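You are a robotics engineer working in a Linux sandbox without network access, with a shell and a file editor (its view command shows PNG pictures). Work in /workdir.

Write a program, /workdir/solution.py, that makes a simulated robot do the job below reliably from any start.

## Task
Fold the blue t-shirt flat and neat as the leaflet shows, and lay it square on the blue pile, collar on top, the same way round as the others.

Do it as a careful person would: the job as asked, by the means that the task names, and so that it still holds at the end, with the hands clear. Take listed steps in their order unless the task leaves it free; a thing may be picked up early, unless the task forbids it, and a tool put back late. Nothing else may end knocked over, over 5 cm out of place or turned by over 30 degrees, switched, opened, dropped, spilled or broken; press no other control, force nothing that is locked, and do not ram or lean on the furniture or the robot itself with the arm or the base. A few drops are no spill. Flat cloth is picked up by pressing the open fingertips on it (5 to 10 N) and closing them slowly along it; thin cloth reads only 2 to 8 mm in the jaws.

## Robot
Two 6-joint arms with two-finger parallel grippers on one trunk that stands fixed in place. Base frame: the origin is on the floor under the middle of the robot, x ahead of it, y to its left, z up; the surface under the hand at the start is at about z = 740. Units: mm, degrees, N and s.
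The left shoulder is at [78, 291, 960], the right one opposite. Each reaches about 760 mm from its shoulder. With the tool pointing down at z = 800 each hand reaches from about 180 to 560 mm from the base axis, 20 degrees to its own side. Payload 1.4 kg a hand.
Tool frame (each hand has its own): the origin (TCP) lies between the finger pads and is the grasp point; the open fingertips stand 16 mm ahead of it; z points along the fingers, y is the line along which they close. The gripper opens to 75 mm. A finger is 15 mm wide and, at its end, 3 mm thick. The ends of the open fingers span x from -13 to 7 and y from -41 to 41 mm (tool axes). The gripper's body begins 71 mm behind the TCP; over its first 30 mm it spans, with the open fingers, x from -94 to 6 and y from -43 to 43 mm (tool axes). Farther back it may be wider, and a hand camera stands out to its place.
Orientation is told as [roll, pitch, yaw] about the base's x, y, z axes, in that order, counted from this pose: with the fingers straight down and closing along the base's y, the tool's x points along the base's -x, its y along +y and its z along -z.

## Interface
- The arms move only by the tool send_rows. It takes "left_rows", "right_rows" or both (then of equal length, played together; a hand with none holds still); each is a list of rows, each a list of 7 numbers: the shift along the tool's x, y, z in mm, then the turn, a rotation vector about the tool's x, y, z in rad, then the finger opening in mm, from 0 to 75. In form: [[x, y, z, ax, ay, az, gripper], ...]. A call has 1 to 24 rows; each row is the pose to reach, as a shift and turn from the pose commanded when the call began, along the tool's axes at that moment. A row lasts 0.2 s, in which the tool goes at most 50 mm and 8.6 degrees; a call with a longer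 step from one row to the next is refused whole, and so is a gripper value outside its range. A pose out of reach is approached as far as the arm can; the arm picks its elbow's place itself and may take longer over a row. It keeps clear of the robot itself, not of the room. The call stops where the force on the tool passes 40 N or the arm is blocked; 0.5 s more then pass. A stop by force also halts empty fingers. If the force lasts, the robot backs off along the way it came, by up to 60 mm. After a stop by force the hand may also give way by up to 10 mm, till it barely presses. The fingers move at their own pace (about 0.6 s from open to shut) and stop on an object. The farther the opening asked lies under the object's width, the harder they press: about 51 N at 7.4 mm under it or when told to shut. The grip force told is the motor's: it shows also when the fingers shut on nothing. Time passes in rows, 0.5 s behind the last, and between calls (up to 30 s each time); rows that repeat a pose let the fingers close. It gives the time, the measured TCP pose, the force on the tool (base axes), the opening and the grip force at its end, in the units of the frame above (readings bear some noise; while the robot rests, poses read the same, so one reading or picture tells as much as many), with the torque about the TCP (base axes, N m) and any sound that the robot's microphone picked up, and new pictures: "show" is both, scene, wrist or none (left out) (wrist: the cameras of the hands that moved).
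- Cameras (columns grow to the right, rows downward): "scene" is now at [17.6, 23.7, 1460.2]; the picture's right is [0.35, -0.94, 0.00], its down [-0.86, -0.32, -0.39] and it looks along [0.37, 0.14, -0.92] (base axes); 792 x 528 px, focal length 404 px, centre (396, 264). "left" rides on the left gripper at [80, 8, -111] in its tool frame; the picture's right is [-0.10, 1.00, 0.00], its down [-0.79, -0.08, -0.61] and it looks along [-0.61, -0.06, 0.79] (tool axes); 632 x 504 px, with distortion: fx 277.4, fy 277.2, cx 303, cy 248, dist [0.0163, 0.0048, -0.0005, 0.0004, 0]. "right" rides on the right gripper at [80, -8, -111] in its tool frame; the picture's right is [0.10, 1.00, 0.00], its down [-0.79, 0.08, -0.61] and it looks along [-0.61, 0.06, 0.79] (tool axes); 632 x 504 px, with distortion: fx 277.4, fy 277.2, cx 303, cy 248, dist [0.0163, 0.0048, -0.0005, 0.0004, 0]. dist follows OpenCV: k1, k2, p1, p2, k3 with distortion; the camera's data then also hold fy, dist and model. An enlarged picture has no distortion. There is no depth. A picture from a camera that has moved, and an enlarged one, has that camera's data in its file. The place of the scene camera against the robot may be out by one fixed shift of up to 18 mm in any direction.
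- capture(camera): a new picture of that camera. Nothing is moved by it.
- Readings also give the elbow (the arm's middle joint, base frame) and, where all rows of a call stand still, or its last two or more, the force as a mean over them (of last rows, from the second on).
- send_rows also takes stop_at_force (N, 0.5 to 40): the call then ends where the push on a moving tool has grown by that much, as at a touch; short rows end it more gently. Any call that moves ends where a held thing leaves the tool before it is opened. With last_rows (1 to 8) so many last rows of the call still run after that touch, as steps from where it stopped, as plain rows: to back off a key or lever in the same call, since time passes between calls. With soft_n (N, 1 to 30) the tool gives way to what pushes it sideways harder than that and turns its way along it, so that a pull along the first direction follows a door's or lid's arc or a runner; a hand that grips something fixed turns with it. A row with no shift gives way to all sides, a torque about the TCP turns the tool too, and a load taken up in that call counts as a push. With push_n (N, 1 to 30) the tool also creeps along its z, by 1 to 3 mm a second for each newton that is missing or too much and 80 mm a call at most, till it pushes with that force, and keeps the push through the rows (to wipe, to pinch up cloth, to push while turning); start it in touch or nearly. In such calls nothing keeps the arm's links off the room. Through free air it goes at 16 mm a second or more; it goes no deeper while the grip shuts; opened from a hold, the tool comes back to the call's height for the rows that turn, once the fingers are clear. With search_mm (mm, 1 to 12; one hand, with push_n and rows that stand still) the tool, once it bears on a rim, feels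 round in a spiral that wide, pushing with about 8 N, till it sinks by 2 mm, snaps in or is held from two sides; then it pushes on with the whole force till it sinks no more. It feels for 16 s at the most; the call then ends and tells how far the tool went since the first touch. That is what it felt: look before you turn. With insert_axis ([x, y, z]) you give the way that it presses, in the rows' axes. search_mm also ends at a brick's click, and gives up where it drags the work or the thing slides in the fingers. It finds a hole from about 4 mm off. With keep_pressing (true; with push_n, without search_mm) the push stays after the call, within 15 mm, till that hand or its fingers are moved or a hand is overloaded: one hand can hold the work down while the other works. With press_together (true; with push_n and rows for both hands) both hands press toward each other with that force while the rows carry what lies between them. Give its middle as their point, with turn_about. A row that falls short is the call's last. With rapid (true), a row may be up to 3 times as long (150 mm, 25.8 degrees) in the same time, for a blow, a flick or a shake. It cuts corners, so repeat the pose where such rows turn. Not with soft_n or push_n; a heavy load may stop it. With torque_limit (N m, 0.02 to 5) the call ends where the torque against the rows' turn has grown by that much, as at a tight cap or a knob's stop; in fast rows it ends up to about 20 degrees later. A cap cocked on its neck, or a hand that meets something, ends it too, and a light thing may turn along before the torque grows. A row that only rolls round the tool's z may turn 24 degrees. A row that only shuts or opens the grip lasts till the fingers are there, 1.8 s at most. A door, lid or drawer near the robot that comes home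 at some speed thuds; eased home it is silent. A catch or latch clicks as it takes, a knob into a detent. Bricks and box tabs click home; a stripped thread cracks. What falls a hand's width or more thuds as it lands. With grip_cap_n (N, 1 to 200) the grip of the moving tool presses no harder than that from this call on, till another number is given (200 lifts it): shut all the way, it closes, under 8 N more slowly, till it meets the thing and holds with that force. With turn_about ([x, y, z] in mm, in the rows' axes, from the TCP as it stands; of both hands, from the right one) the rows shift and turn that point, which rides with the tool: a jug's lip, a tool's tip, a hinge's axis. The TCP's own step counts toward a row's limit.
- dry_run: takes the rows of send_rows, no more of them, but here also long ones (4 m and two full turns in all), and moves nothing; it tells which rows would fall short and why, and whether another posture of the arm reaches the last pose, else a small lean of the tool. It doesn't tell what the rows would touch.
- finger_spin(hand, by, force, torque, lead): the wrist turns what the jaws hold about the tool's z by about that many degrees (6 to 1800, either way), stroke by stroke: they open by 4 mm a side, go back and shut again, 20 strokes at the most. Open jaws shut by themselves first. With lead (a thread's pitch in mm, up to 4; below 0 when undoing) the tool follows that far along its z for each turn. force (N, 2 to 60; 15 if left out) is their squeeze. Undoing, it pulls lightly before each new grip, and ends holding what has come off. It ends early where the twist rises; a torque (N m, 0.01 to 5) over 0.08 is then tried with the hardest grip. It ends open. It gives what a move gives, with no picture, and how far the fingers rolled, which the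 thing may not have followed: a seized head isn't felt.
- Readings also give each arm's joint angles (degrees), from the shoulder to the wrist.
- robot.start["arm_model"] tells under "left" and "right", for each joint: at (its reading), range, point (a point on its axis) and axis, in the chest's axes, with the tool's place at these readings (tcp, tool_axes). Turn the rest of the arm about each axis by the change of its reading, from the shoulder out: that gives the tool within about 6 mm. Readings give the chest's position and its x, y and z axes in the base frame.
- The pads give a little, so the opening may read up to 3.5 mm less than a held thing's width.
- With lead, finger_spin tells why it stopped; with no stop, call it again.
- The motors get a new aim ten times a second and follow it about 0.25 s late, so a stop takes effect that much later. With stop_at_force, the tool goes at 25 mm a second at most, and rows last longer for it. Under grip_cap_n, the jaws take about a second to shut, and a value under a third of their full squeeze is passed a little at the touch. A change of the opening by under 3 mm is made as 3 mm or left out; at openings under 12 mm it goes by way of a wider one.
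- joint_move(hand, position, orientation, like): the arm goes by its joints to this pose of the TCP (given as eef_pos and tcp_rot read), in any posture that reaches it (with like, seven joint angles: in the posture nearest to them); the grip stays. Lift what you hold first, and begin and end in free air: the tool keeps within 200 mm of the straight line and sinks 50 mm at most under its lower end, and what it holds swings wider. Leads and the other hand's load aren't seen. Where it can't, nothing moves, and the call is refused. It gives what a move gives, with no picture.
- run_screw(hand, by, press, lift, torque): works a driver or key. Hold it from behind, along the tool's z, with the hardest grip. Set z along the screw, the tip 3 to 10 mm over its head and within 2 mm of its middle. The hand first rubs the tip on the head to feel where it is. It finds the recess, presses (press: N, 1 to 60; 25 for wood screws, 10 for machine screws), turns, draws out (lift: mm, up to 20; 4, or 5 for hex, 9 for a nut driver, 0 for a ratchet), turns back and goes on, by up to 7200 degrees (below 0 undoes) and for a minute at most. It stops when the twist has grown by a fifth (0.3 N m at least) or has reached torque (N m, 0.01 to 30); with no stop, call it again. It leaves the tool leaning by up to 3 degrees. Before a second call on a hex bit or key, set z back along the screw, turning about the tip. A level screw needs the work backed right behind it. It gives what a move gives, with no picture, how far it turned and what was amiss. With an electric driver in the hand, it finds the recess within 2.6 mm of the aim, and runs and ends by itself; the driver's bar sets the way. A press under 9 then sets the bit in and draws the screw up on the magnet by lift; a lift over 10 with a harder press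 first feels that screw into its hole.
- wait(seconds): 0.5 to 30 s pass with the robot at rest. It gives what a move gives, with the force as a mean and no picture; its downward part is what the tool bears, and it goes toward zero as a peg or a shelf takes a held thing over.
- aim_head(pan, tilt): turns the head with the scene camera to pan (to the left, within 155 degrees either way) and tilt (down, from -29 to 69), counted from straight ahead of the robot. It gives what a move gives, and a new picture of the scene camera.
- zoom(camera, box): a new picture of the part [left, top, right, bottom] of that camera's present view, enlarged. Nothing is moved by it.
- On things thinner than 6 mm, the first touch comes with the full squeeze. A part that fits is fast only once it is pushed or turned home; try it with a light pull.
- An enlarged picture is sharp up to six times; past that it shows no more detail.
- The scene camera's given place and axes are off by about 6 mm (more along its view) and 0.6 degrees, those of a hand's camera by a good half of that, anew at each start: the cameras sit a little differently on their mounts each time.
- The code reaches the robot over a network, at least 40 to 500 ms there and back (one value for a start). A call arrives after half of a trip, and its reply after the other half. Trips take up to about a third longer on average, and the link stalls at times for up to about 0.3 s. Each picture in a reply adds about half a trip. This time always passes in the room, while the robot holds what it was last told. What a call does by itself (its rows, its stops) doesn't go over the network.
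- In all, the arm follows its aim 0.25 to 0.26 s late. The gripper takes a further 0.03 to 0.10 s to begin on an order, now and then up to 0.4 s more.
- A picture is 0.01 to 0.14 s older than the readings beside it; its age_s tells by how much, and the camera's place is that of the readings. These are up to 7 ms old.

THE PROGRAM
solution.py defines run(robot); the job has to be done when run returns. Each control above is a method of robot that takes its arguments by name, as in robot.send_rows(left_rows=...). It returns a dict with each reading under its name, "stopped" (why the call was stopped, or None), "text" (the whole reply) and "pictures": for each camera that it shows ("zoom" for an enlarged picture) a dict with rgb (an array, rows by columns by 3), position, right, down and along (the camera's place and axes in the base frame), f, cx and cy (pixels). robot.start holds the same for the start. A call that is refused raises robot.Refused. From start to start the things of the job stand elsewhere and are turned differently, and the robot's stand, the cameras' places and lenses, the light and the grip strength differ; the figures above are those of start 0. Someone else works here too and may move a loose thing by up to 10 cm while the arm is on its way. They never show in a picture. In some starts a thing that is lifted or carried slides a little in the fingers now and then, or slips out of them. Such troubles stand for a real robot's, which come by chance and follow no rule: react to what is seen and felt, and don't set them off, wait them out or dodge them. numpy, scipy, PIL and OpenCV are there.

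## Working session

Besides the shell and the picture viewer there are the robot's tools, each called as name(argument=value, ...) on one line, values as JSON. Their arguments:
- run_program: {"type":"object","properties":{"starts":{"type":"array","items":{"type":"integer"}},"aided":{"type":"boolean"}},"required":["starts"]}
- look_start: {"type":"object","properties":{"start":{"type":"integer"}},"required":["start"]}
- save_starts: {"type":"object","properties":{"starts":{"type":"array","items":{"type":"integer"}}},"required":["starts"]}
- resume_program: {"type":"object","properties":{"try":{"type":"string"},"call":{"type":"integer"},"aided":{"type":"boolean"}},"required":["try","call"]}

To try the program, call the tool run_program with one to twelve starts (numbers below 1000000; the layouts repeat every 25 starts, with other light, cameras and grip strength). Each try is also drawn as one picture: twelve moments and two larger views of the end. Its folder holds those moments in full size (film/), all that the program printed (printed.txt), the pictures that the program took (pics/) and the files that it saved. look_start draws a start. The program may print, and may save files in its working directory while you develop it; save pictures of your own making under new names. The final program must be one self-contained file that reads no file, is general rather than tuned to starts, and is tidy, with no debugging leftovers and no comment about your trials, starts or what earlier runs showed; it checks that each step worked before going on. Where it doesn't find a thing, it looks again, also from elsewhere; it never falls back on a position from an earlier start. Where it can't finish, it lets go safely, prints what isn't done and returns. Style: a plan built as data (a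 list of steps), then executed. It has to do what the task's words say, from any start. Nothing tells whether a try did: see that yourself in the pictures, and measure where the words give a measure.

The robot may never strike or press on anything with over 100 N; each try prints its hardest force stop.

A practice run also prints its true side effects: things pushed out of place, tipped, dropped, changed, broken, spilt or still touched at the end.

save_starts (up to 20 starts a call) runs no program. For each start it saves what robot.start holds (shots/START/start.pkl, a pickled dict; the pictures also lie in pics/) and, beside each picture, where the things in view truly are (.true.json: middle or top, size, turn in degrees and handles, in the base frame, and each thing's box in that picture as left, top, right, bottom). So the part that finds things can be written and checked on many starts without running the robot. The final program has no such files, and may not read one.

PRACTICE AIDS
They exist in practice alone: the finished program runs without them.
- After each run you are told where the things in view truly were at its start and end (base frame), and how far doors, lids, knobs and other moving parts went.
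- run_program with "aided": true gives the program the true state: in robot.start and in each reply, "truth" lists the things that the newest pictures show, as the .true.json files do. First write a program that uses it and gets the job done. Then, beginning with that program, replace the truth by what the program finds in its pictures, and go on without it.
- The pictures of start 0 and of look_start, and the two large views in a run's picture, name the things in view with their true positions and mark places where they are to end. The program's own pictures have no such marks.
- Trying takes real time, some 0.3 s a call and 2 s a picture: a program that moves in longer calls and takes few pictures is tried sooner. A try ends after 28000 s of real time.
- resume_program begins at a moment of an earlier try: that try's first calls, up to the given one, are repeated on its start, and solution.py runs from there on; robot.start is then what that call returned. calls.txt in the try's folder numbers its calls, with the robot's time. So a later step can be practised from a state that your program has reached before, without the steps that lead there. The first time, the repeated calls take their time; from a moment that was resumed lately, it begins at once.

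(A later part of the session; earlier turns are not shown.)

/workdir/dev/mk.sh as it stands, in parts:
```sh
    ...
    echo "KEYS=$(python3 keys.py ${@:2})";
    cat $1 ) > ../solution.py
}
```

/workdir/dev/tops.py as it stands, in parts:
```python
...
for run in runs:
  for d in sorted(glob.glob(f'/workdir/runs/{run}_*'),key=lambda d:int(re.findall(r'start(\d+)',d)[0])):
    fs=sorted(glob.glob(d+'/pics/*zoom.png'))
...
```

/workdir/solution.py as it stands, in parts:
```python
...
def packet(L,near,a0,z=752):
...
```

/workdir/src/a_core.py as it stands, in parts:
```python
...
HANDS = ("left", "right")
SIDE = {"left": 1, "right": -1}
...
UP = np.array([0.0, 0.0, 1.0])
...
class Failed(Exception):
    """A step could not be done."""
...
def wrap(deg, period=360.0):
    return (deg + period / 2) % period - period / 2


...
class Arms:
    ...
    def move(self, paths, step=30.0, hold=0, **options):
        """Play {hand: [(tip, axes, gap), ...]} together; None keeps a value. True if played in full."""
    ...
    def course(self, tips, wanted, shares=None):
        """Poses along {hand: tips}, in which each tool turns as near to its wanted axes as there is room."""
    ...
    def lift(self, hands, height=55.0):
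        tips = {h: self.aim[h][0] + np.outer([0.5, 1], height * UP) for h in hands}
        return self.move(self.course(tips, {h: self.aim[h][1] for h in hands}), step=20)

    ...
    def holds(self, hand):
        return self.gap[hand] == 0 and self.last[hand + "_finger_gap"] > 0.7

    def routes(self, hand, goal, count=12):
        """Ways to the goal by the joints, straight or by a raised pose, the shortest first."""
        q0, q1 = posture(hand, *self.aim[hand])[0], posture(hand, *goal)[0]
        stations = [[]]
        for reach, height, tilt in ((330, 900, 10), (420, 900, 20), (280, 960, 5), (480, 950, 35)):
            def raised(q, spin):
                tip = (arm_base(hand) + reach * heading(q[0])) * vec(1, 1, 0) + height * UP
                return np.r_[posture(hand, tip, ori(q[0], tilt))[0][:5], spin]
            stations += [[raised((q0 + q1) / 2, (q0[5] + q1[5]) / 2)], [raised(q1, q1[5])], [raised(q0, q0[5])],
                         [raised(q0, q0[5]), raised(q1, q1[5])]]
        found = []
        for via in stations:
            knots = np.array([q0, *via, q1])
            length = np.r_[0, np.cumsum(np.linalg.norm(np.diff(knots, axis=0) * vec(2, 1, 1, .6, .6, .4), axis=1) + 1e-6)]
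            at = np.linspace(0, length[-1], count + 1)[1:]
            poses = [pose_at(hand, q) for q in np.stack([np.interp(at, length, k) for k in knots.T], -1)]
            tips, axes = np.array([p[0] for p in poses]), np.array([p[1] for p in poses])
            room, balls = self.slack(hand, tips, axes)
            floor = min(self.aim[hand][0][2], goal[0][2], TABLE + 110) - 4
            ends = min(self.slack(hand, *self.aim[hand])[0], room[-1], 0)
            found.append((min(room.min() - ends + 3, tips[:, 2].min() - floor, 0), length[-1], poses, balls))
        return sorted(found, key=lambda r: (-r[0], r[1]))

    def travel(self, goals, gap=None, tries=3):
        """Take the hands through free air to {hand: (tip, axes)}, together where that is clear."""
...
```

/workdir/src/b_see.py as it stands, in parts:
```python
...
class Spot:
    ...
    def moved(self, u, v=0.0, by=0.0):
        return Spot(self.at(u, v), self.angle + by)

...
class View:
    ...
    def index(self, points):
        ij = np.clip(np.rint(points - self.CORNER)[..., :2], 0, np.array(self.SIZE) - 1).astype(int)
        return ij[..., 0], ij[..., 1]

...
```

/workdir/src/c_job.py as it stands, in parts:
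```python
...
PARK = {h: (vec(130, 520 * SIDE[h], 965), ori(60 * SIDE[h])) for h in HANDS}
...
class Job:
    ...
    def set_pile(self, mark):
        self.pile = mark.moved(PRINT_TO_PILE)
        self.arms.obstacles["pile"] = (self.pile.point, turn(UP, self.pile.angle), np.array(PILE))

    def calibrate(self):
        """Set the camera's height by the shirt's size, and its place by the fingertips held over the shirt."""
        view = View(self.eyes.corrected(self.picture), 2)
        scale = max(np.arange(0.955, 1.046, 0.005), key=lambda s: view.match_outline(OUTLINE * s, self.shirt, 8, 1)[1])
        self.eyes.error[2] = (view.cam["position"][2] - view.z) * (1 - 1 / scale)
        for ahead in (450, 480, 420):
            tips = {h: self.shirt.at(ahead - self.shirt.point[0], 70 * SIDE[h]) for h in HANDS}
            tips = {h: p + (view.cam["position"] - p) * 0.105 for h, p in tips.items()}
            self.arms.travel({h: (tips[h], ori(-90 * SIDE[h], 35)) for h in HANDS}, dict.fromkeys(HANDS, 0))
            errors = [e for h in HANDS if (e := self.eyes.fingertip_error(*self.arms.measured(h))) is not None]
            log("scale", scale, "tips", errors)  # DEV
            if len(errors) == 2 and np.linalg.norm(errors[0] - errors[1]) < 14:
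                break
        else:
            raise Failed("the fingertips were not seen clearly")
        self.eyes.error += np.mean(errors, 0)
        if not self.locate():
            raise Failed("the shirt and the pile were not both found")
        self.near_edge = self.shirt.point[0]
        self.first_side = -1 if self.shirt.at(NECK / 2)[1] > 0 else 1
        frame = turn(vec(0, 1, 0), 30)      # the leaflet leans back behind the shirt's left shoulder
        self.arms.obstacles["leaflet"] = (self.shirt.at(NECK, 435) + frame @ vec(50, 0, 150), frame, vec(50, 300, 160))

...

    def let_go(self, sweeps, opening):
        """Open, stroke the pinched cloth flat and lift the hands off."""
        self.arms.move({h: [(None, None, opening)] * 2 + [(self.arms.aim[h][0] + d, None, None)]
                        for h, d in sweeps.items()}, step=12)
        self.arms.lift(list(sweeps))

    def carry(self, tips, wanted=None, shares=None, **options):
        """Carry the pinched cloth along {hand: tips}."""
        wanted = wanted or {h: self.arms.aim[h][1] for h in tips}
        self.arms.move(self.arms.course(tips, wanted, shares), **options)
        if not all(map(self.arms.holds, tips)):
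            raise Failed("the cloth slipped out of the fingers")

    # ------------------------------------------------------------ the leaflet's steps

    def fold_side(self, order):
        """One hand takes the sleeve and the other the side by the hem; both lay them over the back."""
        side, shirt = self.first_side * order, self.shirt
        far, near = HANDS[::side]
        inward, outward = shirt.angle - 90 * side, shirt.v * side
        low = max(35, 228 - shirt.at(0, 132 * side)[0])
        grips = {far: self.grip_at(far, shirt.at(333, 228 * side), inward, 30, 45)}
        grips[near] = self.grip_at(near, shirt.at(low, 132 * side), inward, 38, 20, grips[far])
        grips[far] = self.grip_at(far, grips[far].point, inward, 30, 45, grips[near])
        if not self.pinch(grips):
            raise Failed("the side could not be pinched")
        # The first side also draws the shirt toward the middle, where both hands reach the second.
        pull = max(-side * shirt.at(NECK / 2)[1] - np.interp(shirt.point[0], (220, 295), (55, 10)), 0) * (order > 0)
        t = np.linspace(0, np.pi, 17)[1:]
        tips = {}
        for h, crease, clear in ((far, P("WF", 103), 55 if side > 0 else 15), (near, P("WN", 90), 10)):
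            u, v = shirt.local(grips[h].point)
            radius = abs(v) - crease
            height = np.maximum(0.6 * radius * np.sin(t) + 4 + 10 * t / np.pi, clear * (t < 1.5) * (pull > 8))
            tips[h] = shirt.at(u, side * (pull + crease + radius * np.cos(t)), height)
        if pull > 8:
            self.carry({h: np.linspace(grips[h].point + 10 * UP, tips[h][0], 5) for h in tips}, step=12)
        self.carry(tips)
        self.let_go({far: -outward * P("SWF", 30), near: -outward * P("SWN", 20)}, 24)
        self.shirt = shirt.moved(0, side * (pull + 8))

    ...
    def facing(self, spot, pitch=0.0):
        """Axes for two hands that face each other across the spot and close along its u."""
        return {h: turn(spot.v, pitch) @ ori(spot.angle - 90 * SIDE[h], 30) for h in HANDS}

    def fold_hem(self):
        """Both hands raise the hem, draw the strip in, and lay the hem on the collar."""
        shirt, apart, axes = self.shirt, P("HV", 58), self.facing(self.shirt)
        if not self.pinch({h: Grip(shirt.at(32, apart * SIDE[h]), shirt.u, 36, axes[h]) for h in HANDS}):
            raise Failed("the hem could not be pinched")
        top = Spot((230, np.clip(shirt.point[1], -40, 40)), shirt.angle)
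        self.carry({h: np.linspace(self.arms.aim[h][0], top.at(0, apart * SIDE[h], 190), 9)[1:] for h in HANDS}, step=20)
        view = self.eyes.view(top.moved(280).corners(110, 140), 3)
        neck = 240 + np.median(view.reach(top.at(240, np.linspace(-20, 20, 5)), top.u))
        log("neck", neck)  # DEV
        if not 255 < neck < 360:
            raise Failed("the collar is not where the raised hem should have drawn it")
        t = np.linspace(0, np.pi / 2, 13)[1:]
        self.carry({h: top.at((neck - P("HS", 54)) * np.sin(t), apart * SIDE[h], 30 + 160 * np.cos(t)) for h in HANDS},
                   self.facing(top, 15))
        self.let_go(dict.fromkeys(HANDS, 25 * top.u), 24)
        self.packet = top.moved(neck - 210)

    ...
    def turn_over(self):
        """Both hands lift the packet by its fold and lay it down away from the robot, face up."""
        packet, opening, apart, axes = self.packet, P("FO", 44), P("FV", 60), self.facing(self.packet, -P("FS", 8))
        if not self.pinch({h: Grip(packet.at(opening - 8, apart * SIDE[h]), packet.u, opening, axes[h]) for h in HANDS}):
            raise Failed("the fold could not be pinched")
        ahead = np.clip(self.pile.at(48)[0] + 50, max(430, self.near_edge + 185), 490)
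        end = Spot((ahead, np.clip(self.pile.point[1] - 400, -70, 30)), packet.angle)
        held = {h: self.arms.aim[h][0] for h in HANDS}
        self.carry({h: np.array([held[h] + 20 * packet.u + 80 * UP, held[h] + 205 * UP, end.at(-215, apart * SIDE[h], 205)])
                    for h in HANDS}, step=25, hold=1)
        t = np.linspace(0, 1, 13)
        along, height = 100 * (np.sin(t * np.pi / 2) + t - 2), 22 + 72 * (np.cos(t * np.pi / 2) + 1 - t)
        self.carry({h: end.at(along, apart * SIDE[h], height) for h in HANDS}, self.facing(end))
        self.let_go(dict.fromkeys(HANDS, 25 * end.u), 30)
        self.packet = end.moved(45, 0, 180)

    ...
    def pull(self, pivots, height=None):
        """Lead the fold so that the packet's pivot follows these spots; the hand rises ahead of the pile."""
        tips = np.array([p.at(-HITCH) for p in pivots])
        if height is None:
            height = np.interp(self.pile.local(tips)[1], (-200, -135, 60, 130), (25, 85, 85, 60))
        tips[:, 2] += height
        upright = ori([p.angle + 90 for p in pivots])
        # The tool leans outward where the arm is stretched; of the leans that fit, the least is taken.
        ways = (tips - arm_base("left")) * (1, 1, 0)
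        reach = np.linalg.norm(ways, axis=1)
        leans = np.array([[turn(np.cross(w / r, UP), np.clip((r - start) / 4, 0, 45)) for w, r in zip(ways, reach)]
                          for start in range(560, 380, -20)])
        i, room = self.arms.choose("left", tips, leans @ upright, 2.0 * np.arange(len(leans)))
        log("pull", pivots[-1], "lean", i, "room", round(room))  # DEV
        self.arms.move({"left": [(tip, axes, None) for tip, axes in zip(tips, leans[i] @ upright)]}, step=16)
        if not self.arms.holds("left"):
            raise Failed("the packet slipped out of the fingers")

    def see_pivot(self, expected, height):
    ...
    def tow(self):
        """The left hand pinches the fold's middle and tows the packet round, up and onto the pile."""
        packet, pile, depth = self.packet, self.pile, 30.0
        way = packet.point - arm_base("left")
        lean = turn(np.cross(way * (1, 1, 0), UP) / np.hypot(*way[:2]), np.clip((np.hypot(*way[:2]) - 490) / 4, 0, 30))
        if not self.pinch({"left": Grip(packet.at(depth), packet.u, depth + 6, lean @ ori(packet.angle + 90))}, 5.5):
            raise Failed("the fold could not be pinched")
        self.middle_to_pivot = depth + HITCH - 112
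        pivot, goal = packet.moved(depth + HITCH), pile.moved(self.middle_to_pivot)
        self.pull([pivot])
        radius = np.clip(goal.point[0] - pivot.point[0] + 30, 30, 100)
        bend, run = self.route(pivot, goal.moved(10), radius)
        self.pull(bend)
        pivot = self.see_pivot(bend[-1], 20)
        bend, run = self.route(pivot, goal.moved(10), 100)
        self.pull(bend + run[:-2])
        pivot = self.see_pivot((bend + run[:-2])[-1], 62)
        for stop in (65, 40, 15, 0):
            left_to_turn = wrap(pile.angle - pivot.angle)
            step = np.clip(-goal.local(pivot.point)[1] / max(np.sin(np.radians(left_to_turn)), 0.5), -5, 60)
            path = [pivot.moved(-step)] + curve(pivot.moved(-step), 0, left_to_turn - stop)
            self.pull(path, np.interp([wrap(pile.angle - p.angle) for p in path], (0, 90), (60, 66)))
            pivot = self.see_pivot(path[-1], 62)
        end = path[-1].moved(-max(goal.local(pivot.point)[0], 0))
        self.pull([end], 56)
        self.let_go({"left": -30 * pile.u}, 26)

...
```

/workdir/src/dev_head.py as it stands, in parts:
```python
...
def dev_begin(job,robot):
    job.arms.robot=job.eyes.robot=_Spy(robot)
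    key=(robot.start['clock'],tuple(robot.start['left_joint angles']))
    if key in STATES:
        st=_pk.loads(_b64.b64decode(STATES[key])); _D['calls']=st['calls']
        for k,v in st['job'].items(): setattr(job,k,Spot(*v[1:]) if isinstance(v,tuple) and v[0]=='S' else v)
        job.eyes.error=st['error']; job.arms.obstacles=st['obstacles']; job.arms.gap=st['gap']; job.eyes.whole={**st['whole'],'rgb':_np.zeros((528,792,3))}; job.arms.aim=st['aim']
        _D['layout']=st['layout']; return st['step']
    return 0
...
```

```bash
cd /workdir/src && python3 - <<'E'
s=open('dev_head.py').read()
s=s.replace("""    key=(robot.start['clock'],tuple(robot.start['left_joint angles']))
    if key in STATES:
""","""    key=min(STATES,key=lambda k:abs(k-robot.start['clock']),default=None)
    if key is not None and robot.start['clock']>1:
""")
open('dev_head.py','w').write(s)
E
cat > mk.py <<'E'
"""mk.py [final] | [STOP=n] [COMMON={..}] [VARIANTS={..}] [R=run_dir:step,...]"""
import sys,re,os
os.chdir('/workdir/src')
body=''.join(open(f).read() for f in('a_core.py','b_see.py','c_job.py'))
if sys.argv[1:2]==['final']:
    body=''.join(l for l in body.splitlines(True) if '# DEV' not in l)
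    assert not re.search(r'\bP\("',body)
    body=re.sub(r'\n{4,}','\n\n\n',body)
    open(sys.argv[2] if len(sys.argv)>2 else '../solution.py','w').write(body); sys.exit()
o=dict(STOP='99',COMMON='{}',VARIANTS='{}',R=''); o.update(a.split('=',1) for a in sys.argv[1:])
S={}
for r in filter(None,o['R'].split(',')):
    d,step=r.split(':'); d='/workdir/runs/'+d
    i,call,blob=[l.split() for l in open(d+'/states.txt') if l.split()[0]==step][0]
    t=[float(l.split()[1]) for l in open(d+'/calls.txt') if l.split()[0]==call][0]; S[t]=blob; print('resume',d,'call',call,'t',t)
open('../solution.py','w').write(open('dev_head.py').read()+f"STOP={o['STOP']}\nCOMMON={o['COMMON']}\nVARIANTS={o['VARIANTS']}\nSTATES={S}\n"+body)
E
cat > fake.py <<'E'
import sys,os,time,pickle,numpy as np
sys.path.insert(0,'/workdir/dev'); import importlib.util
sp=importlib.util.spec_from_file_location('f0','/workdir/dev/fake.py'); f0=importlib.util.module_from_spec(sp); sp.loader.exec_module(f0)
os.makedirs('/tmp/fk',exist_ok=True)
ANG=[5.4,-0.1,0.2,-0.1,-0.7,2.2,-0.9,-1.1,0.1,-0.1,3.6,-0.1,-0.1,-0.3,-0.1,-1.4,0.1,-2.2,1.5,-0.9,-0.5,0.1,0.1,1.4,-1.9]
def one(k):
    os.makedirs(f'/tmp/fk/{k}',exist_ok=True); os.chdir(f'/tmp/fk/{k}')
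    G={}; exec(compile(open('/workdir/solution.py').read(),'solution.py','exec'),G)
    J,Spot,Eyes=G['Job'],G['Spot'],G['Eyes']; l=G['LAYOUTS'][k]; PARK=G['PARK']
    class V:
        cam={'position':np.array([20,20,1460.])}; z=742
        def __init__(s,*a): pass
        def match_outline(s,o,g,*a): return g,1
        def reach(s,st,d): return np.full(len(st),63.)
        def without(s,p): return s
    def locate(s):
        s.shirt=Spot(l[:2],ANG[k]); s.set_pile(Spot(l[2:4],l[4]).moved(-48)); return True
    J.locate=locate; G['View']=V; Eyes.zoom=lambda s,p:s.whole; Eyes.view=lambda s,*a:V(); Eyes.fingertip_error=lambda s,*a:np.zeros(3)
    J.check_first_side=J.check_strip=J.check_packet=J.check_pile=lambda s:s.arms.travel(PARK)
    def cfu(s): s.arms.travel(PARK); s.print_to_middle=(15,0,0); s.packet=s.packet.moved(-8)
    J.check_face_up=cfu; J.see_pivot=lambda s,e,h:e
    G['PLAN'][:]=[(n,getattr(J,f.__name__),*a) for n,f,*a in G['PLAN']]
    f=f0.Fake(k,G); t=time.time(); G['run'](f)
    rooms={}; step=None
    for ln in open('log.txt'):
        if ln.startswith('STEP'): step=ln.split()[1]
        if ' room ' in ln and not ln.startswith('STEP'):
            r=float(ln.split()[-1])
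            if r<0: rooms[step+ln.split()[0]]=min(rooms.get(step+ln.split()[0],0),r)
        if ln.startswith('travel lack') and float(ln.split()[2])>0: rooms[step+'travel']=-float(ln.split()[2])
    return f'{k} t {round(f.t)} cpu {round(time.time()-t)} {f.bad} {rooms}'
if __name__=='__main__':
    from multiprocessing import Pool
    with Pool(2) as p:
        for r in p.imap(one,[int(a) for a in sys.argv[1:]] or range(25)): print(r,flush=True)
E
export OMP_NUM_THREADS=1; python3 mk.py; time python3 fake.py 11 12 2>&1 | tail -20
```

```text
11 t 206 cpu 2 {} {'2course': -1.0}
12 t 194 cpu 2 {} {'4grip': -3.0}
The shirt is folded and lies on the pile.
The shirt is folded and lies on the pile.
real	0m2.452s
user	0m4.195s
sys	0m0.170s
```

```bash
cd /workdir/src; export OMP_NUM_THREADS=1; time python3 fake.py 2>&1 | grep -v "^The shirt"; grep -v "^  t=\|zoom\|TRUTH" /tmp/fk/11/log.txt | cut -c1-150
```

```text
0 t 188 cpu 2 {('right joint', 100): -0.9} {}
1 t 209 cpu 2 {} {'2course': -1.0}
2 t 205 cpu 2 {('right joint', 110): 0} {}
3 t 205 cpu 2 {} {'2course': -1.0}
4 t 213 cpu 2 {('left joint', 50): -2.4, ('left joint', 120): -7.3} {'4grip': -16.0}
5 t 213 cpu 2 {('left joint', 50): -0.9, ('left plate', 50): -4.1, ('left plate', 60): -2.3} {'4grip': -16.0}
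6 t 205 cpu 2 {('left joint', 110): -4.2} {}
7 t 212 cpu 2 {('left joint', 60): -2.6, ('right joint', 120): -1.8} {'4grip': -11.0}
8 t 190 cpu 2 {} {'4grip': -2.0}
9 t 205 cpu 2 {('left joint', 110): -2.2} {}
10 t 213 cpu 2 {('left joint', 30): -2.8, ('left joint', 50): -0.2, ('left plate', 50): -19.1, ('left plate', 60): -20.1, ('arms', 70): -15.2} {'4grip': -28.0, '4travel': -7.22, '4course': -12.0}
11 t 206 cpu 2 {} {'2course': -1.0}
12 t 194 cpu 2 {} {'4grip': -3.0}
13 t 204 cpu 2 {('right joint', 110): -0.7} {}
14 t 192 cpu 2 {} {'4grip': -3.0}
15 t 188 cpu 2 {('arms', 20): -7.8, ('left joint', 20): -4.4, ('left joint', 40): -2.7, ('left joint', 90): -9.4, ('left joint', 100): -0.8} {'4grip': -16.0}
16 t 204 cpu 2 {} {'2course': -1.0}
17 t 188 cpu 2 {('right joint', 50): -0.7} {'4grip': -8.0}
18 t 205 cpu 2 {('right joint', 110): -9.7} {'4grip': -4.0}
19 t 204 cpu 2 {('left joint', 110): -7.9} {'4grip': -6.0}
20 t 211 cpu 2 {('left joint', 120): -6.7} {'4grip': -7.0}
21 t 204 cpu 2 {} {'2course': -1.0}
22 t 190 cpu 2 {('left joint', 60): -2.4, ('right joint', 100): -5.1} {'4grip': -6.0}
23 t 207 cpu 2 {('right joint', 110): -9.4} {'4grip': -4.0}
24 t 213 cpu 2 {('right joint', 30): -0.9, ('right joint', 50): -1.0, ('right plate', 50): -3.3, ('right plate', 60): -1.8} {'4grip': -16.0}
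STEP 0 find the shirt and the pile call 0 t 0.0
STEP 1 set the camera by the fingertips call 2 t 3.5
scale 0.95 tips [array([0., 0., 0.]), array([0., 0., 0.])]
STEP 2 fold the first side and sleeve in call 3 t 9.2 layout 11 {} error [  0.    0.  -33.8]
grip left [530.4 227.4 740. ] off 0.0 yaw -0.1 tilt 5.0 room 43
grip right [232.2 131.9 740. ] off -5.0 yaw -5.1 tilt -10.0 room 3
grip left [530.4 227.4 740. ] off 0.0 yaw -0.1 tilt 0.0 room 13
course left [-15. -15.  15.] room 16
course right [0. 0. 0.] room -1
course left [-15. -15.  30.] room 0
course left [0. 0. 0.] room 19
course right [15.  0.  0.] room 12
course left [0. 0. 0.] room 12
STEP 3 check the first side call 14 t 32.1
STEP 4 fold the second side and sleeve in call 16 t 38.9
grip right [ 529.6 -220.6  740. ] off 0.0 yaw -0.1 tilt 5.0 room 43
grip left [ 231.8 -124.1  740. ] off 0.0 yaw -0.1 tilt -10.0 room 1
grip right [ 529.6 -220.6  740. ] off 0.0 yaw -0.1 tilt 0.0 room 12
course right [  0. -30.   0.] room 33
course left [-15. -15.  45.] room 2
course right [ 15. -15. -15.] room 10
course right [15.  0.  0.] room 40
course left [0. 0. 0.] room 14
course right [15.  0.  0.] room 29
STEP 5 check both sides call 28 t 63.3
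STEP 6 make room at the hem call 30 t 70.1
drag (11.5, 'left') 25.11
course left [0. 0. 0.] room 21
STEP 7 fold the hem to the collar call 42 t 94.1
course left [0. 0. 0.] room 23
course right [0. 0. 0.] room 13
course left [0. 0. 0.] room 13
neck 303.0
course left [0. 0. 0.] room 47
course right [0. 0. 0.] room 13
course left [0. 0. 0.] room 13
course left [ 0.  0. 15.] room 21
course right [  0. -15.   0.] room 14
course left [ 0.  0. 15.] room 14
STEP 8 check the packet's size call 54 t 121.1
STEP 9 turn the packet over call 55 t 126.8
course left [0. 0. 0.] room 103
course right [0. 0. 0.] room 15
course left [0. 0. 0.] room 15
course left [0. 0. 0.] room 48
course right [0. 0. 0.] room 15
course left [0. 0. 0.] room 15
course left [0. 0. 0.] room 76
course right [0. 0. 0.] room 15
course left [0. 0. 0.] room 15
STEP 10 check that it lies face up call 67 t 153.6
STEP 11 lay it on the pile call 68 t 159.3
pull Spot((332.0,2.2),179.9) lean 4 room 46
pull Spot((424.9,100.8),273.5) lean 4 room 18
pull Spot((406.6,384.8),273.7) lean 0 room 68
pull Spot((404.7,414.7),307.0) lean 0 room 70
pull Spot((404.7,414.7),332.0) lean 0 room 69
pull Spot((404.7,414.7),357.0) lean 0 room 54
pull Spot((404.7,414.7),372.0) lean 0 room 51
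pull Spot((394.9,412.6),372.0) lean 0 room 41
course left [0. 0. 0.] room 39
STEP 12 check the pile call 87 t 202.6
real	0m27.355s
user	0m51.896s
sys	0m0.763s
```

```bash
cd /workdir/src; export OMP_NUM_THREADS=1; sed -i 's/pull = max(-side \* shirt.at(NECK \/ 2)\[1\] - np.interp(shirt.point\[0\], (220, 295), (55, 10)), 0)/pull = max(-side * shirt.point[1] - np.interp(shirt.point[0], (200, 295), (28, 0)), 0)/; s/self.first_side = -1 if self.shirt.at(NECK \/ 2)\[1\] > 0 else 1/self.first_side = -1 if self.shirt.point[1] > 0 else 1/' c_job.py; sed -i 's/def routes(self, hand, goal, count=12)/def routes(self, hand, goal, count=18)/' a_core.py; python3 mk.py;  python3 fake.py 2>&1 | grep -v "^The shirt"; grep -A30 "STEP 7" /tmp/fk/18/log.txt | cut -c1-150 | head -8;  grep -A12 "STEP 6" /tmp/fk/18/log.txt | cut -c1-150
```

```text
0 t 210 cpu 2 {('right joint', 100): -0.6} {}
1 t 233 cpu 2 {} {'2course': -1.0}
2 t 233 cpu 2 {('right joint', 130): 0} {}
3 t 230 cpu 2 {} {'2course': -1.0}
4 t 232 cpu 2 {('left joint', 30): -3.7, ('left joint', 130): -3.6} {}
5 t 234 cpu 2 {} {}
6 t 231 cpu 2 {('left joint', 120): -4.2} {}
7 t 238 cpu 2 {} {}
8 t 210 cpu 2 {} {}
9 t 232 cpu 2 {('left joint', 120): -2.2} {}
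10 t 236 cpu 2 {('right joint', 130): -2.0} {}
11 t 232 cpu 2 {} {'2course': -1.0}
12 t 213 cpu 2 {('right joint', 30): -4.3} {}
13 t 230 cpu 2 {('right joint', 120): -0.7} {}
14 t 211 cpu 2 {('right joint', 30): -4.3} {}
15 t 209 cpu 2 {('left joint', 100): -5.0} {}
16 t 229 cpu 2 {} {'2course': -1.0}
17 t 208 cpu 2 {('arms', 30): -3.0, ('left joint', 100): -1.4} {}
18 t 233 cpu 2 {('right joint', 30): -0.1, ('right joint', 130): -7.1} {}
19 t 233 cpu 2 {('left joint', 130): -5.3} {}
20 t 234 cpu 2 {('right joint', 60): -5.1, ('left joint', 130): -4.1} {}
21 t 230 cpu 2 {} {'2course': -1.0}
22 t 210 cpu 2 {} {}
23 t 238 cpu 2 {('right joint', 130): -6.9} {'2course': -1.0}
24 t 237 cpu 2 {} {}
STEP 7 fold the hem to the collar call 44 t 103.9
  t=109.6 l aim [331.5 254.8 837.9] err [ 0.  0. -0.] ori [-37.  20.  -4.] F [0, 0, 0.0] gap 36.0
  t=109.6 r aim [ 358.6 -226.3  839.3] err [-0. -0. -0.] ori [39. 20.  4.] F [0, 0, 0.0] gap 36.0
  t=112.9 l aim [236.1  87.  795. ] err [ 0.  0. -0.] ori [-89.  30.   0.] F [0, 0, 0.0] gap 36.0
  t=112.9 r aim [239.1 -29.  795. ] err [-0. -0. -0.] ori [92. 30. -0.] F [0, 0, 0.0] gap 36.0
  t=114.2 l aim [236.1  87.  751. ] err [ 0.  0. -0.] ori [-89.  30.   0.] F [0, 0, 0.0] gap 36.0
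  t=114.2 r aim [239.1 -29.  751. ] err [-0. -0. -0.] ori [92. 30. -0.] F [0, 0, 0.0] gap 36.0
  t=115.3 l aim [236.1  87.  748. ] err [ 0.  0. -0.] ori [-89.  30.   0.] F [0, 0, 0.0] gap 36.0
STEP 6 make room at the hem call 32 t 78.5
drag (11.5, 'left') 23.15
  t=84.2 l aim [613.2 179.7 820.9] err [0. 0. 0.] ori [ 16.  27. -14.] F [0, 0, 0.0] gap 3
  t=86.1 l aim [608.3  38.7 790. ] err [0. 0. 0.] ori [ 10.  30. -19.] F [0, 0, 0.0] gap 3
  t=87.4 l aim [608.3  38.7 751. ] err [0. 0. 0.] ori [ 10.  30. -19.] F [0, 0, 0.0] gap 3
  t=88.5 l aim [608.3  38.7 748. ] err [0. 0. 0.] ori [ 10.  30. -19.] F [0, 0, 0.0] gap 3
  t=89.6 l aim [608.3  38.7 745. ] err [0. 0. 0.] ori [ 10.  30. -19.] F [0, 0, 0.0] gap 3
  t=90.7 l aim [608.3  38.7 742. ] err [0. 0. 0.] ori [ 10.  30. -19.] F [0, 0, 0.0] gap 3
  t=91.8 l aim [608.3  38.7 739. ] err [0.  0.  2.4] ori [ 10.  30. -19.] F [0, 0, 3.9] gap 3
  t=92.9 l aim [608.3  38.7 737.5] err [0.  0.  3.6] ori [ 10.  30. -19.] F [0, 0, 5.9] gap 3
  t=94.4 l aim [631.5  39.3 737.5] err [0.  0.  3.6] ori [ 10.  30. -19.] F [0, 0, 5.9] gap 3
course left [0. 0. 0.] room 28
  t=96.1 l aim [631.5  39.3 792.5] err [0. 0. 0.] ori [ 10.  30. -19.] F [0, 0, 0.0] gap 3
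```

```bash
cd /workdir/src; export OMP_NUM_THREADS=1; sed -i 's/def routes(self, hand, goal, count=18)/def routes(self, hand, goal, count=12)/' a_core.py; python3 - <<'E'
s=open('c_job.py').read()
old=s[s.index('    def let_go('):s.index("    # ------------------------------------------------------------ the leaflet's steps")]
new='''    def play(self, poses, **options):
        self.arms.move(poses, **options)
        if not all(map(self.arms.holds, poses)):
            raise Failed("the cloth slipped out of the fingers")

    def carry(self, tips, **options):
        """Carry the pinched cloth along {hand: tips}."""
        self.play(self.arms.course(tips, {h: self.arms.aim[h][1] for h in tips}), **options)

    def lay(self, tips, sweeps, opening, wanted=None):
        """Carry the cloth along {hand: tips}, open, stroke the pinched part flat and lift the hands off."""
        count = len(next(iter(tips.values())))
        poses = self.arms.course({h: np.r_[tips[h], [tips[h][-1] + sweeps[h]]] for h in tips},
                                 wanted or {h: self.arms.aim[h][1] for h in tips},
                                 np.minimum(np.arange(1, count + 2) / count, 1))
        self.play({h: poses[h][:-1] for h in poses})
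        self.arms.move({h: [(None, None, opening)] * 2 + poses[h][-1:] for h in poses}, step=12)
        self.arms.lift(list(tips))

'''
s=s.replace(old,new)
s=s.replace('''        self.carry(tips)
        self.let_go({far: -outward * P("SWF", 30), near: -outward * P("SWN", 20)}, 24)''','''        self.lay(tips, {far: -outward * P("SWF", 30), near: -outward * P("SWN", 20)}, 24)''')
s=s.replace('''        self.carry({h: top.at((neck - P("HS", 54)) * np.sin(t), apart * SIDE[h], 30 + 160 * np.cos(t)) for h in HANDS},
                   self.facing(top, 15))
        self.let_go(dict.fromkeys(HANDS, 25 * top.u), 24)''','''        self.lay({h: top.at((neck - P("HS", 54)) * np.sin(t), apart * SIDE[h], 30 + 160 * np.cos(t)) for h in HANDS},
                 dict.fromkeys(HANDS, 25 * top.u), 24, self.facing(top, 15))''')
s=s.replace('''        self.carry({h: end.at(along, apart * SIDE[h], height) for h in HANDS}, self.facing(end))
        self.let_go(dict.fromkeys(HANDS, 25 * end.u), 30)''','''        self.lay({h: end.at(along, apart * SIDE[h], height) for h in HANDS}, dict.fromkeys(HANDS, 25 * end.u), 30,
                 self.facing(end))''')
s=s.replace('''        self.let_go({"left": -30 * pile.u}, 26)''','''        self.lay({"left": self.arms.aim["left"][0][None]}, {"left": -30 * pile.u}, 26)''')
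s=s.replace('''        self.arms.move({"left": [(tip, axes, None) for tip, axes in zip(tips, leans[i] @ upright)]}, step=16)
        if not self.arms.holds("left"):
            raise Failed("the packet slipped out of the fingers")
''','''        self.play({"left": [(tip, axes, None) for tip, axes in zip(tips, leans[i] @ upright)]}, step=16)
''')
s=s.replace('''            self.carry({h: np.linspace(grips[h].point + 10 * UP, tips[h][0], 5) for h in tips}, step=12)''','''            self.carry({h: np.linspace(grips[h].point + 10 * UP, tips[h][0], 6) for h in tips}, step=12)''')
open('c_job.py','w').write(s)
E
python3 mk.py;  python3 fake.py 2>&1 | grep -v "^The shirt" | grep -v "{} {}"; grep -v "^  t=" /tmp/fk/12/log.txt | grep -A22 "STEP 2"| cut -c1-130; grep pull /tmp/fk/{0,12,19}/log.txt
```

```text
1 t 210 cpu 2 {} {'2course': -1.0}
3 t 206 cpu 2 {} {'2course': -1.0}
6 t 206 cpu 2 {} {'2course': -1.0}
11 t 207 cpu 2 {} {'2course': -1.0}
16 t 205 cpu 2 {} {'2course': -1.0}
21 t 205 cpu 2 {} {'2course': -1.0}
23 t 215 cpu 2 {} {'2course': -1.0}
STEP 2 fold the first side and sleeve in call 3 t 10.6 layout 12 {} error [  0.    0.  -33.8]
grip right [ 629.6 -128.6  740. ] off 0.0 yaw -0.1 tilt 30.0 room 22
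grip left [331.8 -32.1 740. ] off 0.0 yaw -0.1 tilt 0.0 room 0
grip right [ 629.6 -128.6  740. ] off 0.0 yaw -0.1 tilt 30.0 room 14
course right [0. 0. 0.] room 36
course left [-15.   0.   0.] room 21
course right [0. 0. 0.] room 21
course right [  0. -15.  15.] room 0
course left [-15. -15.   0.] room 2
course right [  0. -15.  15.] room 0
course right [15.  0.  0.] room 22
course left [0. 0. 0.] room 5
course right [15.  0.  0.] room 5
STEP 3 check the first side call 15 t 36.8
STEP 4 fold the second side and sleeve in call 17 t 44.2
grip left [630.2 219.4 740. ] off 0.0 yaw -0.1 tilt 25.0 room 35
grip right [332.  123.9 740. ] off 0.0 yaw -0.1 tilt 10.0 room 0
grip left [630.2 219.4 740. ] off 0.0 yaw -0.1 tilt 25.0 room 19
course left [-15. -15.   0.] room 2
course right [30.  0.  0.] room 8
course left [-15. -15.   0.] room 2
course left [  0. -15.   0.] room 18
course right [15.  0.  0.] room 11
/tmp/fk/0/log.txt:pull Spot((380.5,19.6),185.4) lean 4 room 52
/tmp/fk/0/log.txt:pull Spot((465.4,86.0),250.6) lean 5 room 51
/tmp/fk/0/log.txt:pull Spot((583.2,419.3),250.5) lean 5 room 36
/tmp/fk/0/log.txt:pull Spot((593.0,447.1),296.0) lean 5 room 41
/tmp/fk/0/log.txt:pull Spot((593.0,447.1),321.0) lean 5 room 47
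/tmp/fk/0/log.txt:pull Spot((593.0,447.1),346.0) lean 5 room 47
/tmp/fk/0/log.txt:pull Spot((593.0,447.1),361.0) lean 0 room 66
/tmp/fk/0/log.txt:pull Spot((583.0,446.9),361.0) lean 0 room 62
/tmp/fk/12/log.txt:pull Spot((380.0,30.2),179.9) lean 4 room 59
/tmp/fk/12/log.txt:pull Spot((479.7,119.6),263.9) lean 5 room 48
/tmp/fk/12/log.txt:pull Spot((517.8,489.0),264.1) lean 5 room 30
/tmp/fk/12/log.txt:pull Spot((520.8,518.5),325.0) lean 5 room 37
/tmp/fk/12/log.txt:pull Spot((520.8,518.5),350.0) lean 0 room 39
/tmp/fk/12/log.txt:pull Spot((520.8,518.5),375.0) lean 0 room 67
/tmp/fk/12/log.txt:pull Spot((520.8,518.5),390.0) lean 0 room 66
/tmp/fk/12/log.txt:pull Spot((512.2,513.5),390.0) lean 0 room 62
/tmp/fk/19/log.txt:pull Spot((320.0,-33.3),179.1) lean 4 room 46
/tmp/fk/19/log.txt:pull Spot((405.1,57.2),274.4) lean 4 room 16
/tmp/fk/19/log.txt:pull Spot((385.5,311.3),274.4) lean 0 room 80
/tmp/fk/19/log.txt:pull Spot((383.2,341.2),272.0) lean 0 room 70
/tmp/fk/19/log.txt:pull Spot((383.2,341.2),297.0) lean 0 room 69
/tmp/fk/19/log.txt:pull Spot((383.2,341.2),322.0) lean 0 room 67
/tmp/fk/19/log.txt:pull Spot((383.2,341.2),337.0) lean 0 room 51
/tmp/fk/19/log.txt:pull Spot((373.9,345.1),337.0) lean 0 room 41
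```

```bash
cd /workdir/src; python3 - <<'E'
s=open('c_job.py').read()
s=s.replace('''        for stop in (65, 40, 15, 0):
            left_to_turn = wrap(pile.angle - pivot.angle)
''','''        for stop in (90, 65, 40, 15, 0):
            left_to_turn = wrap(pile.angle - pivot.angle)
            if stop and left_to_turn < stop + 12:
                continue
''')
open('c_job.py','w').write(s)
E
python3 mk.py; python3 fake.py 19 12
```

```text
19 t 206 cpu 2 {} {}
12 t 193 cpu 2 {} {}
The shirt is folded and lies on the pile.
The shirt is folded and lies on the pile.
```

run_program(starts=[0,2,4,7,8,10,11,12,15,19,22,24], aided=true)

```text
start 0: the program ran to its end; ended at 177 s after 90 calls; force stops 0; side effects: none; picture: runs/028_start0/film.png
truly, at the start (base frame, mm): blue t-shirt middle [484.0, 55.0, 742.0], its own corners (two of the hem, then the upper outer ends) [[269.0, -133.0, 742.0], [238.0, 199.0, 741.0], [575.0, 317.0, 743.0], [622.0, -186.0, 743.0]], the middle of its top edge [686.0, 74.0, 742.0], 100% lying open; folded blue t-shirt middle [532.0, 446.0, 771.0], turned -89.0 degrees; folded blue t-shirt middle [542.0, 450.0, 750.0], turned -92.0 degrees
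truly, at the end (base frame, mm): blue t-shirt middle [523.0, 431.0, 791.0], its own corners (two of the hem, then the upper outer ends) [[616.0, 465.0, 788.0], [615.0, 389.0, 771.0], [565.0, 479.0, 791.0], [580.0, 392.0, 794.0]], the middle of its top edge [631.0, 395.0, 776.0], 26% lying open; red pillar candle middle [337.0, 670.0, 771.0], turned 90.0 degrees; candle socket middle [337.0, 755.0, 748.0], turned 90.0 degrees; top frame middle [452.0, 710.0, 746.0], turned -90.0 degrees
The shirt is folded and lies on the pile.

start 2: the program ran to its end; ended at 208 s after 106 calls; force stops 0; side effects: none; picture: runs/028_start2/film.png
truly, at the start (base frame, mm): blue t-shirt middle [406.0, 14.0, 742.0], its own corners (two of the hem, then the upper outer ends) [[175.0, -153.0, 742.0], [174.0, 180.0, 742.0], [519.0, 267.0, 743.0], [522.0, -238.0, 743.0]], the middle of its top edge [609.0, 15.0, 742.0], 100% lying open; folded blue t-shirt middle [356.0, 450.0, 771.0], turned -111.0 degrees; folded blue t-shirt middle [366.0, 453.0, 750.0], turned -114.0 degrees
truly, at the end (base frame, mm): blue t-shirt middle [379.0, 443.0, 793.0], its own corners (two of the hem, then the upper outer ends) [[459.0, 484.0, 783.0], [451.0, 388.0, 786.0], [470.0, 440.0, 780.0], [441.0, 406.0, 798.0]], the middle of its top edge [487.0, 402.0, 767.0], 28% lying open; red pillar candle middle [237.0, 620.0, 771.0], turned 90.0 degrees; folded blue t-shirt middle [351.0, 458.0, 771.0], turned -104.0 degrees; candle socket middle [237.0, 705.0, 748.0], turned 90.0 degrees; folded blue t-shirt middle [365.0, 454.0, 750.0], turned -113.0 degrees; top frame middle [352.0, 660.0, 746.0], turned -90.0 degrees; lantern roof middle [497.0, 660.0, 772.0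], turned -90.0 degrees; lantern base middle [357.0, 830.0, 752.0], turned -90.0 degrees
The shirt is folded and lies on the pile.

start 4: the program ran to its end; ended at 21 s after 12 calls; force stops 0; side effects: none; picture: runs/028_start4/film.png
truly, at the start (base frame, mm): blue t-shirt middle [447.0, -140.0, 742.0], its own corners (two of the hem, then the upper outer ends) [[214.0, -304.0, 742.0], [218.0, 29.0, 742.0], [565.0, 111.0, 743.0], [559.0, -394.0, 743.0]], the middle of its top edge [650.0, -143.0, 742.0], 100% lying open; folded blue t-shirt middle [464.0, 295.0, 771.0], turned -117.0 degrees; folded blue t-shirt middle [473.0, 299.0, 750.0], turned -120.0 degrees
truly, at the end (base frame, mm): blue t-shirt middle [447.0, -140.0, 742.0], its own corners (two of the hem, then the upper outer ends) [[214.0, -304.0, 742.0], [218.0, 29.0, 742.0], [565.0, 111.0, 743.0], [559.0, -394.0, 743.0]], the middle of its top edge [650.0, -143.0, 742.0], 100% lying open; folded blue t-shirt middle [464.0, 295.0, 771.0], turned -117.0 degrees; folded blue t-shirt middle [473.0, 299.0, 750.0], turned -120.0 degrees
Stopped, as the fingertips were not seen clearly. Not done: set the camera by the fingertips; fold the first side and sleeve in; check the first side; fold the second side and sleeve in; check both sides; make room at the hem; fold the hem to the collar; check the packet's size; turn the packet over; check that it lies face up; lay it on the pile; check the pile

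start 7: the program ran to its end; ended at 133 s after 65 calls; force stops 0; side effects: class tee is still touched; picture: runs/028_start7/film.png
truly, at the start (base frame, mm): blue t-shirt middle [401.0, 57.0, 742.0], its own corners (two of the hem, then the upper outer ends) [[166.0, -105.0, 742.0], [173.0, 228.0, 742.0], [521.0, 307.0, 743.0], [510.0, -198.0, 743.0]], the middle of its top edge [604.0, 53.0, 742.0], 100% lying open; folded blue t-shirt middle [353.0, 452.0, 771.0], turned -89.0 degrees; folded blue t-shirt middle [363.0, 455.0, 750.0], turned -92.0 degrees
truly, at the end (base frame, mm): blue t-shirt middle [468.0, 3.0, 749.0], its own corners (two of the hem, then the upper outer ends) [[254.0, -72.0, 750.0], [267.0, 57.0, 766.0], [590.0, -32.0, 761.0], [576.0, 36.0, 758.0]], the middle of its top edge [665.0, 10.0, 742.0], 45% lying open; folded blue t-shirt middle [353.0, 452.0, 771.0], turned -89.0 degrees; folded blue t-shirt middle [363.0, 455.0, 750.0], turned -92.0 degrees
Stopped, as the hem could not be pinched. Not done: fold the hem to the collar; check the packet's size; turn the packet over; check that it lies face up; lay it on the pile; check the pile

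start 8: the program ran to its end; ended at 184 s after 108 calls; force stops 0; side effects: none; picture: runs/028_start8/film.png
truly, at the start (base frame, mm): blue t-shirt middle [528.0, 50.0, 742.0], its own corners (two of the hem, then the upper outer ends) [[297.0, -117.0, 742.0], [297.0, 216.0, 742.0], [643.0, 302.0, 743.0], [643.0, -202.0, 743.0]], the middle of its top edge [731.0, 50.0, 742.0], 100% lying open
truly, at the end (base frame, mm): blue t-shirt middle [450.0, 36.0, 754.0], its own corners (two of the hem, then the upper outer ends) [[366.0, -52.0, 747.0], [402.0, 129.0, 745.0], [413.0, 30.0, 743.0], [376.0, 53.0, 742.0]], the middle of its top edge [335.0, 85.0, 742.0], 33% lying open; folded blue t-shirt middle [528.0, 471.0, 771.0], turned -62.0 degrees
Stopped, as the fold could not be pinched. Not done: lay it on the pile; check the pile

start 10: the program ran to its end; ended at 119 s after 59 calls; force stops 0; side effects: class tee is still touched; picture: runs/028_start10/film.png
truly, at the start (base frame, mm): blue t-shirt middle [431.0, -143.0, 742.0], its own corners (two of the hem, then the upper outer ends) [[210.0, -323.0, 742.0], [190.0, 9.0, 741.0], [530.0, 116.0, 743.0], [562.0, -387.0, 743.0]], the middle of its top edge [633.0, -130.0, 742.0], 100% lying open; folded blue t-shirt middle [385.0, 347.0, 771.0], turned -103.0 degrees; folded blue t-shirt middle [395.0, 346.0, 750.0], turned -106.0 degrees
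truly, at the end (base frame, mm): blue t-shirt middle [363.0, -12.0, 791.0], its own corners (two of the hem, then the upper outer ends) [[240.0, -45.0, 936.0], [221.0, -2.0, 946.0], [457.0, -28.0, 757.0], [455.0, 41.0, 772.0]], the middle of its top edge [543.0, 24.0, 742.0], 36% lying open; folded blue t-shirt middle [385.0, 347.0, 771.0], turned -103.0 degrees; folded blue t-shirt middle [395.0, 346.0, 750.0], turned -106.0 degrees
Stopped, as the collar is not where the raised hem should have drawn it. Not done: fold the hem to the collar; check the packet's size; turn the packet over; check that it lies face up; lay it on the pile; check the pile

start 11: the program ran to its end; ended at 237 s after 107 calls; force stops 0; side effects: none; picture: runs/028_start11/film.png
truly, at the start (base frame, mm): blue t-shirt middle [428.0, 0.0, 742.0], its own corners (two of the hem, then the upper outer ends) [[197.0, -166.0, 742.0], [196.0, 167.0, 742.0], [543.0, 253.0, 743.0], [543.0, -252.0, 743.0]], the middle of its top edge [631.0, 0.0, 742.0], 100% lying open; folded blue t-shirt middle [345.0, 402.0, 771.0], turned -78.0 degrees; folded blue t-shirt middle [355.0, 414.0, 750.0], turned -80.0 degrees; leaflet middle [725.0, 355.0, 873.0], turned -90.0 degrees
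truly, at the end (base frame, mm): blue t-shirt middle [362.0, 397.0, 791.0], its own corners (two of the hem, then the upper outer ends) [[432.0, 485.0, 786.0], [443.0, 371.0, 771.0], [426.0, 435.0, 787.0], [433.0, 372.0, 791.0]], the middle of its top edge [470.0, 396.0, 759.0], 28% lying open; red pillar candle middle [237.0, 620.0, 771.0], turned 90.0 degrees; candle socket middle [237.0, 705.0, 748.0], turned 90.0 degrees; folded blue t-shirt middle [338.0, 433.0, 771.0], turned -61.0 degrees; folded blue t-shirt middle [354.0, 422.0, 750.0], turned -76.0 degrees; top frame middle [352.0, 660.0, 746.0], turned -90.0 degrees; lantern base middle [357.0, 830.0, 752.0], turned -90.0 degrees
The shirt is folded and lies on the pile.

start 12: the program ran to its end; ended at 196 s after 92 calls; force stops 0; side effects: none; picture: runs/028_start12/film.png
truly, at the start (base frame, mm): blue t-shirt middle [528.0, 100.0, 742.0], its own corners (two of the hem, then the upper outer ends) [[297.0, -66.0, 742.0], [296.0, 267.0, 742.0], [643.0, 353.0, 743.0], [643.0, -152.0, 743.0]], the middle of its top edge [731.0, 100.0, 742.0], 100% lying open; folded blue t-shirt middle [468.0, 488.0, 771.0], turned -60.0 degrees; folded blue t-shirt middle [474.0, 493.0, 750.0], turned -63.0 degrees
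truly, at the end (base frame, mm): blue t-shirt middle [474.0, 483.0, 791.0], its own corners (two of the hem, then the upper outer ends) [[538.0, 567.0, 790.0], [569.0, 471.0, 782.0], [523.0, 508.0, 787.0], [533.0, 498.0, 799.0]], the middle of its top edge [587.0, 504.0, 783.0], 29% lying open; red pillar candle middle [337.0, 720.0, 771.0], turned 90.0 degrees; folded blue t-shirt middle [466.0, 526.0, 771.0], turned -50.0 degrees; folded blue t-shirt middle [474.0, 502.0, 750.0], turned -60.0 degrees; candle socket middle [337.0, 805.0, 748.0], turned 90.0 degrees
The shirt is folded and lies on the pile.

start 15: the program ran to its end; ended at 181 s after 106 calls; force stops 0; side effects: class tee is still touched; picture: runs/028_start15/film.png
truly, at the start (base frame, mm): blue t-shirt middle [456.0, -60.0, 742.0], its own corners (two of the hem, then the upper outer ends) [[221.0, -221.0, 742.0], [229.0, 112.0, 742.0], [575.0, 188.0, 742.0], [565.0, -315.0, 743.0]], the middle of its top edge [659.0, -65.0, 742.0], 100% lying open; folded blue t-shirt middle [470.0, 322.0, 771.0], turned -74.0 degrees; folded blue t-shirt middle [480.0, 334.0, 750.0], turned -76.0 degrees
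truly, at the end (base frame, mm): blue t-shirt middle [471.0, -71.0, 753.0], its own corners (two of the hem, then the upper outer ends) [[389.0, -99.0, 743.0], [398.0, 3.0, 746.0], [410.0, -71.0, 748.0], [414.0, -44.0, 747.0]], the middle of its top edge [355.0, -53.0, 742.0], 30% lying open; folded blue t-shirt middle [470.0, 322.0, 771.0], turned -74.0 degrees; folded blue t-shirt middle [480.0, 334.0, 750.0], turned -76.0 degrees; leaflet middle [756.0, 306.0, 873.0], turned -90.0 degrees
Stopped, as the fold could not be pinched. Not done: lay it on the pile; check the pile

start 19: the program ran to its end; ended at 26 s after 12 calls; force stops 0; side effects: none; picture: runs/028_start19/film.png
truly, at the start (base frame, mm): blue t-shirt middle [410.0, -55.0, 742.0], its own corners (two of the hem, then the upper outer ends) [[176.0, -218.0, 742.0], [181.0, 115.0, 742.0], [529.0, 195.0, 743.0], [521.0, -309.0, 743.0]], the middle of its top edge [613.0, -58.0, 742.0], 100% lying open; folded blue t-shirt middle [327.0, 365.0, 771.0], turned -113.0 degrees; folded blue t-shirt middle [336.0, 370.0, 750.0], turned -116.0 degrees
truly, at the end (base frame, mm): blue t-shirt middle [410.0, -55.0, 742.0], its own corners (two of the hem, then the upper outer ends) [[176.0, -218.0, 742.0], [181.0, 115.0, 742.0], [529.0, 195.0, 743.0], [521.0, -309.0, 743.0]], the middle of its top edge [613.0, -58.0, 742.0], 100% lying open; folded blue t-shirt middle [327.0, 365.0, 771.0], turned -113.0 degrees; folded blue t-shirt middle [336.0, 370.0, 750.0], turned -116.0 degrees; leaflet middle [721.0, 319.0, 873.0], turned -94.0 degrees
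Stopped, as the fingertips were not seen clearly. Not done: set the camera by the fingertips; fold the first side and sleeve in; check the first side; fold the second side and sleeve in; check both sides; make room at the hem; fold the hem to the collar; check the packet's size; turn the packet over; check that it lies face up; lay it on the pile; check the pile

start 22: the program ran to its end; ended at 202 s after 92 calls; force stops 0; side effects: none; picture: runs/028_start22/film.png
truly, at the start (base frame, mm): blue t-shirt middle [478.0, 50.0, 742.0], its own corners (two of the hem, then the upper outer ends) [[247.0, -117.0, 742.0], [247.0, 216.0, 742.0], [593.0, 302.0, 743.0], [593.0, -202.0, 743.0]], the middle of its top edge [681.0, 50.0, 742.0], 100% lying open; folded blue t-shirt middle [467.0, 448.0, 771.0], turned -66.0 degrees; folded blue t-shirt middle [474.0, 454.0, 750.0], turned -68.0 degrees
truly, at the end (base frame, mm): blue t-shirt middle [489.0, 460.0, 793.0], its own corners (two of the hem, then the upper outer ends) [[539.0, 568.0, 788.0], [591.0, 444.0, 779.0], [550.0, 511.0, 787.0], [565.0, 475.0, 795.0]], the middle of its top edge [602.0, 482.0, 765.0], 29% lying open; red pillar candle middle [287.0, 670.0, 771.0], turned 90.0 degrees; candle socket middle [287.0, 755.0, 748.0], turned 90.0 degrees; folded blue t-shirt middle [465.0, 472.0, 771.0], turned -53.0 degrees; top frame middle [402.0, 710.0, 746.0], turned -90.0 degrees; folded blue t-shirt middle [474.0, 459.0, 750.0], turned -65.0 degrees
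The shirt is folded and lies on the pile.

start 24: the program ran to its end; ended at 134 s after 63 calls; force stops 0; side effects: class tee is still touched; picture: runs/028_start24/film.png
truly, at the start (base frame, mm): blue t-shirt middle [453.0, 112.0, 742.0], its own corners (two of the hem, then the upper outer ends) [[216.0, -47.0, 742.0], [228.0, 286.0, 742.0], [577.0, 360.0, 743.0], [559.0, -144.0, 743.0]], the middle of its top edge [656.0, 105.0, 742.0], 100% lying open; folded blue t-shirt middle [407.0, 493.0, 771.0], turned -71.0 degrees; folded blue t-shirt middle [416.0, 503.0, 750.0], turned -74.0 degrees
truly, at the end (base frame, mm): blue t-shirt middle [432.0, 10.0, 757.0], its own corners (two of the hem, then the upper outer ends) [[530.0, 9.0, 743.0], [530.0, 72.0, 763.0], [472.0, -13.0, 759.0], [471.0, 14.0, 758.0]], the middle of its top edge [551.0, 6.0, 742.0], 23% lying open; folded blue t-shirt middle [407.0, 493.0, 771.0], turned -71.0 degrees; folded blue t-shirt middle [416.0, 503.0, 750.0], turned -74.0 degrees
Stopped, as the fold could not be pinched. Not done: turn the packet over; check that it lies face up; lay it on the pile; check the pile
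```

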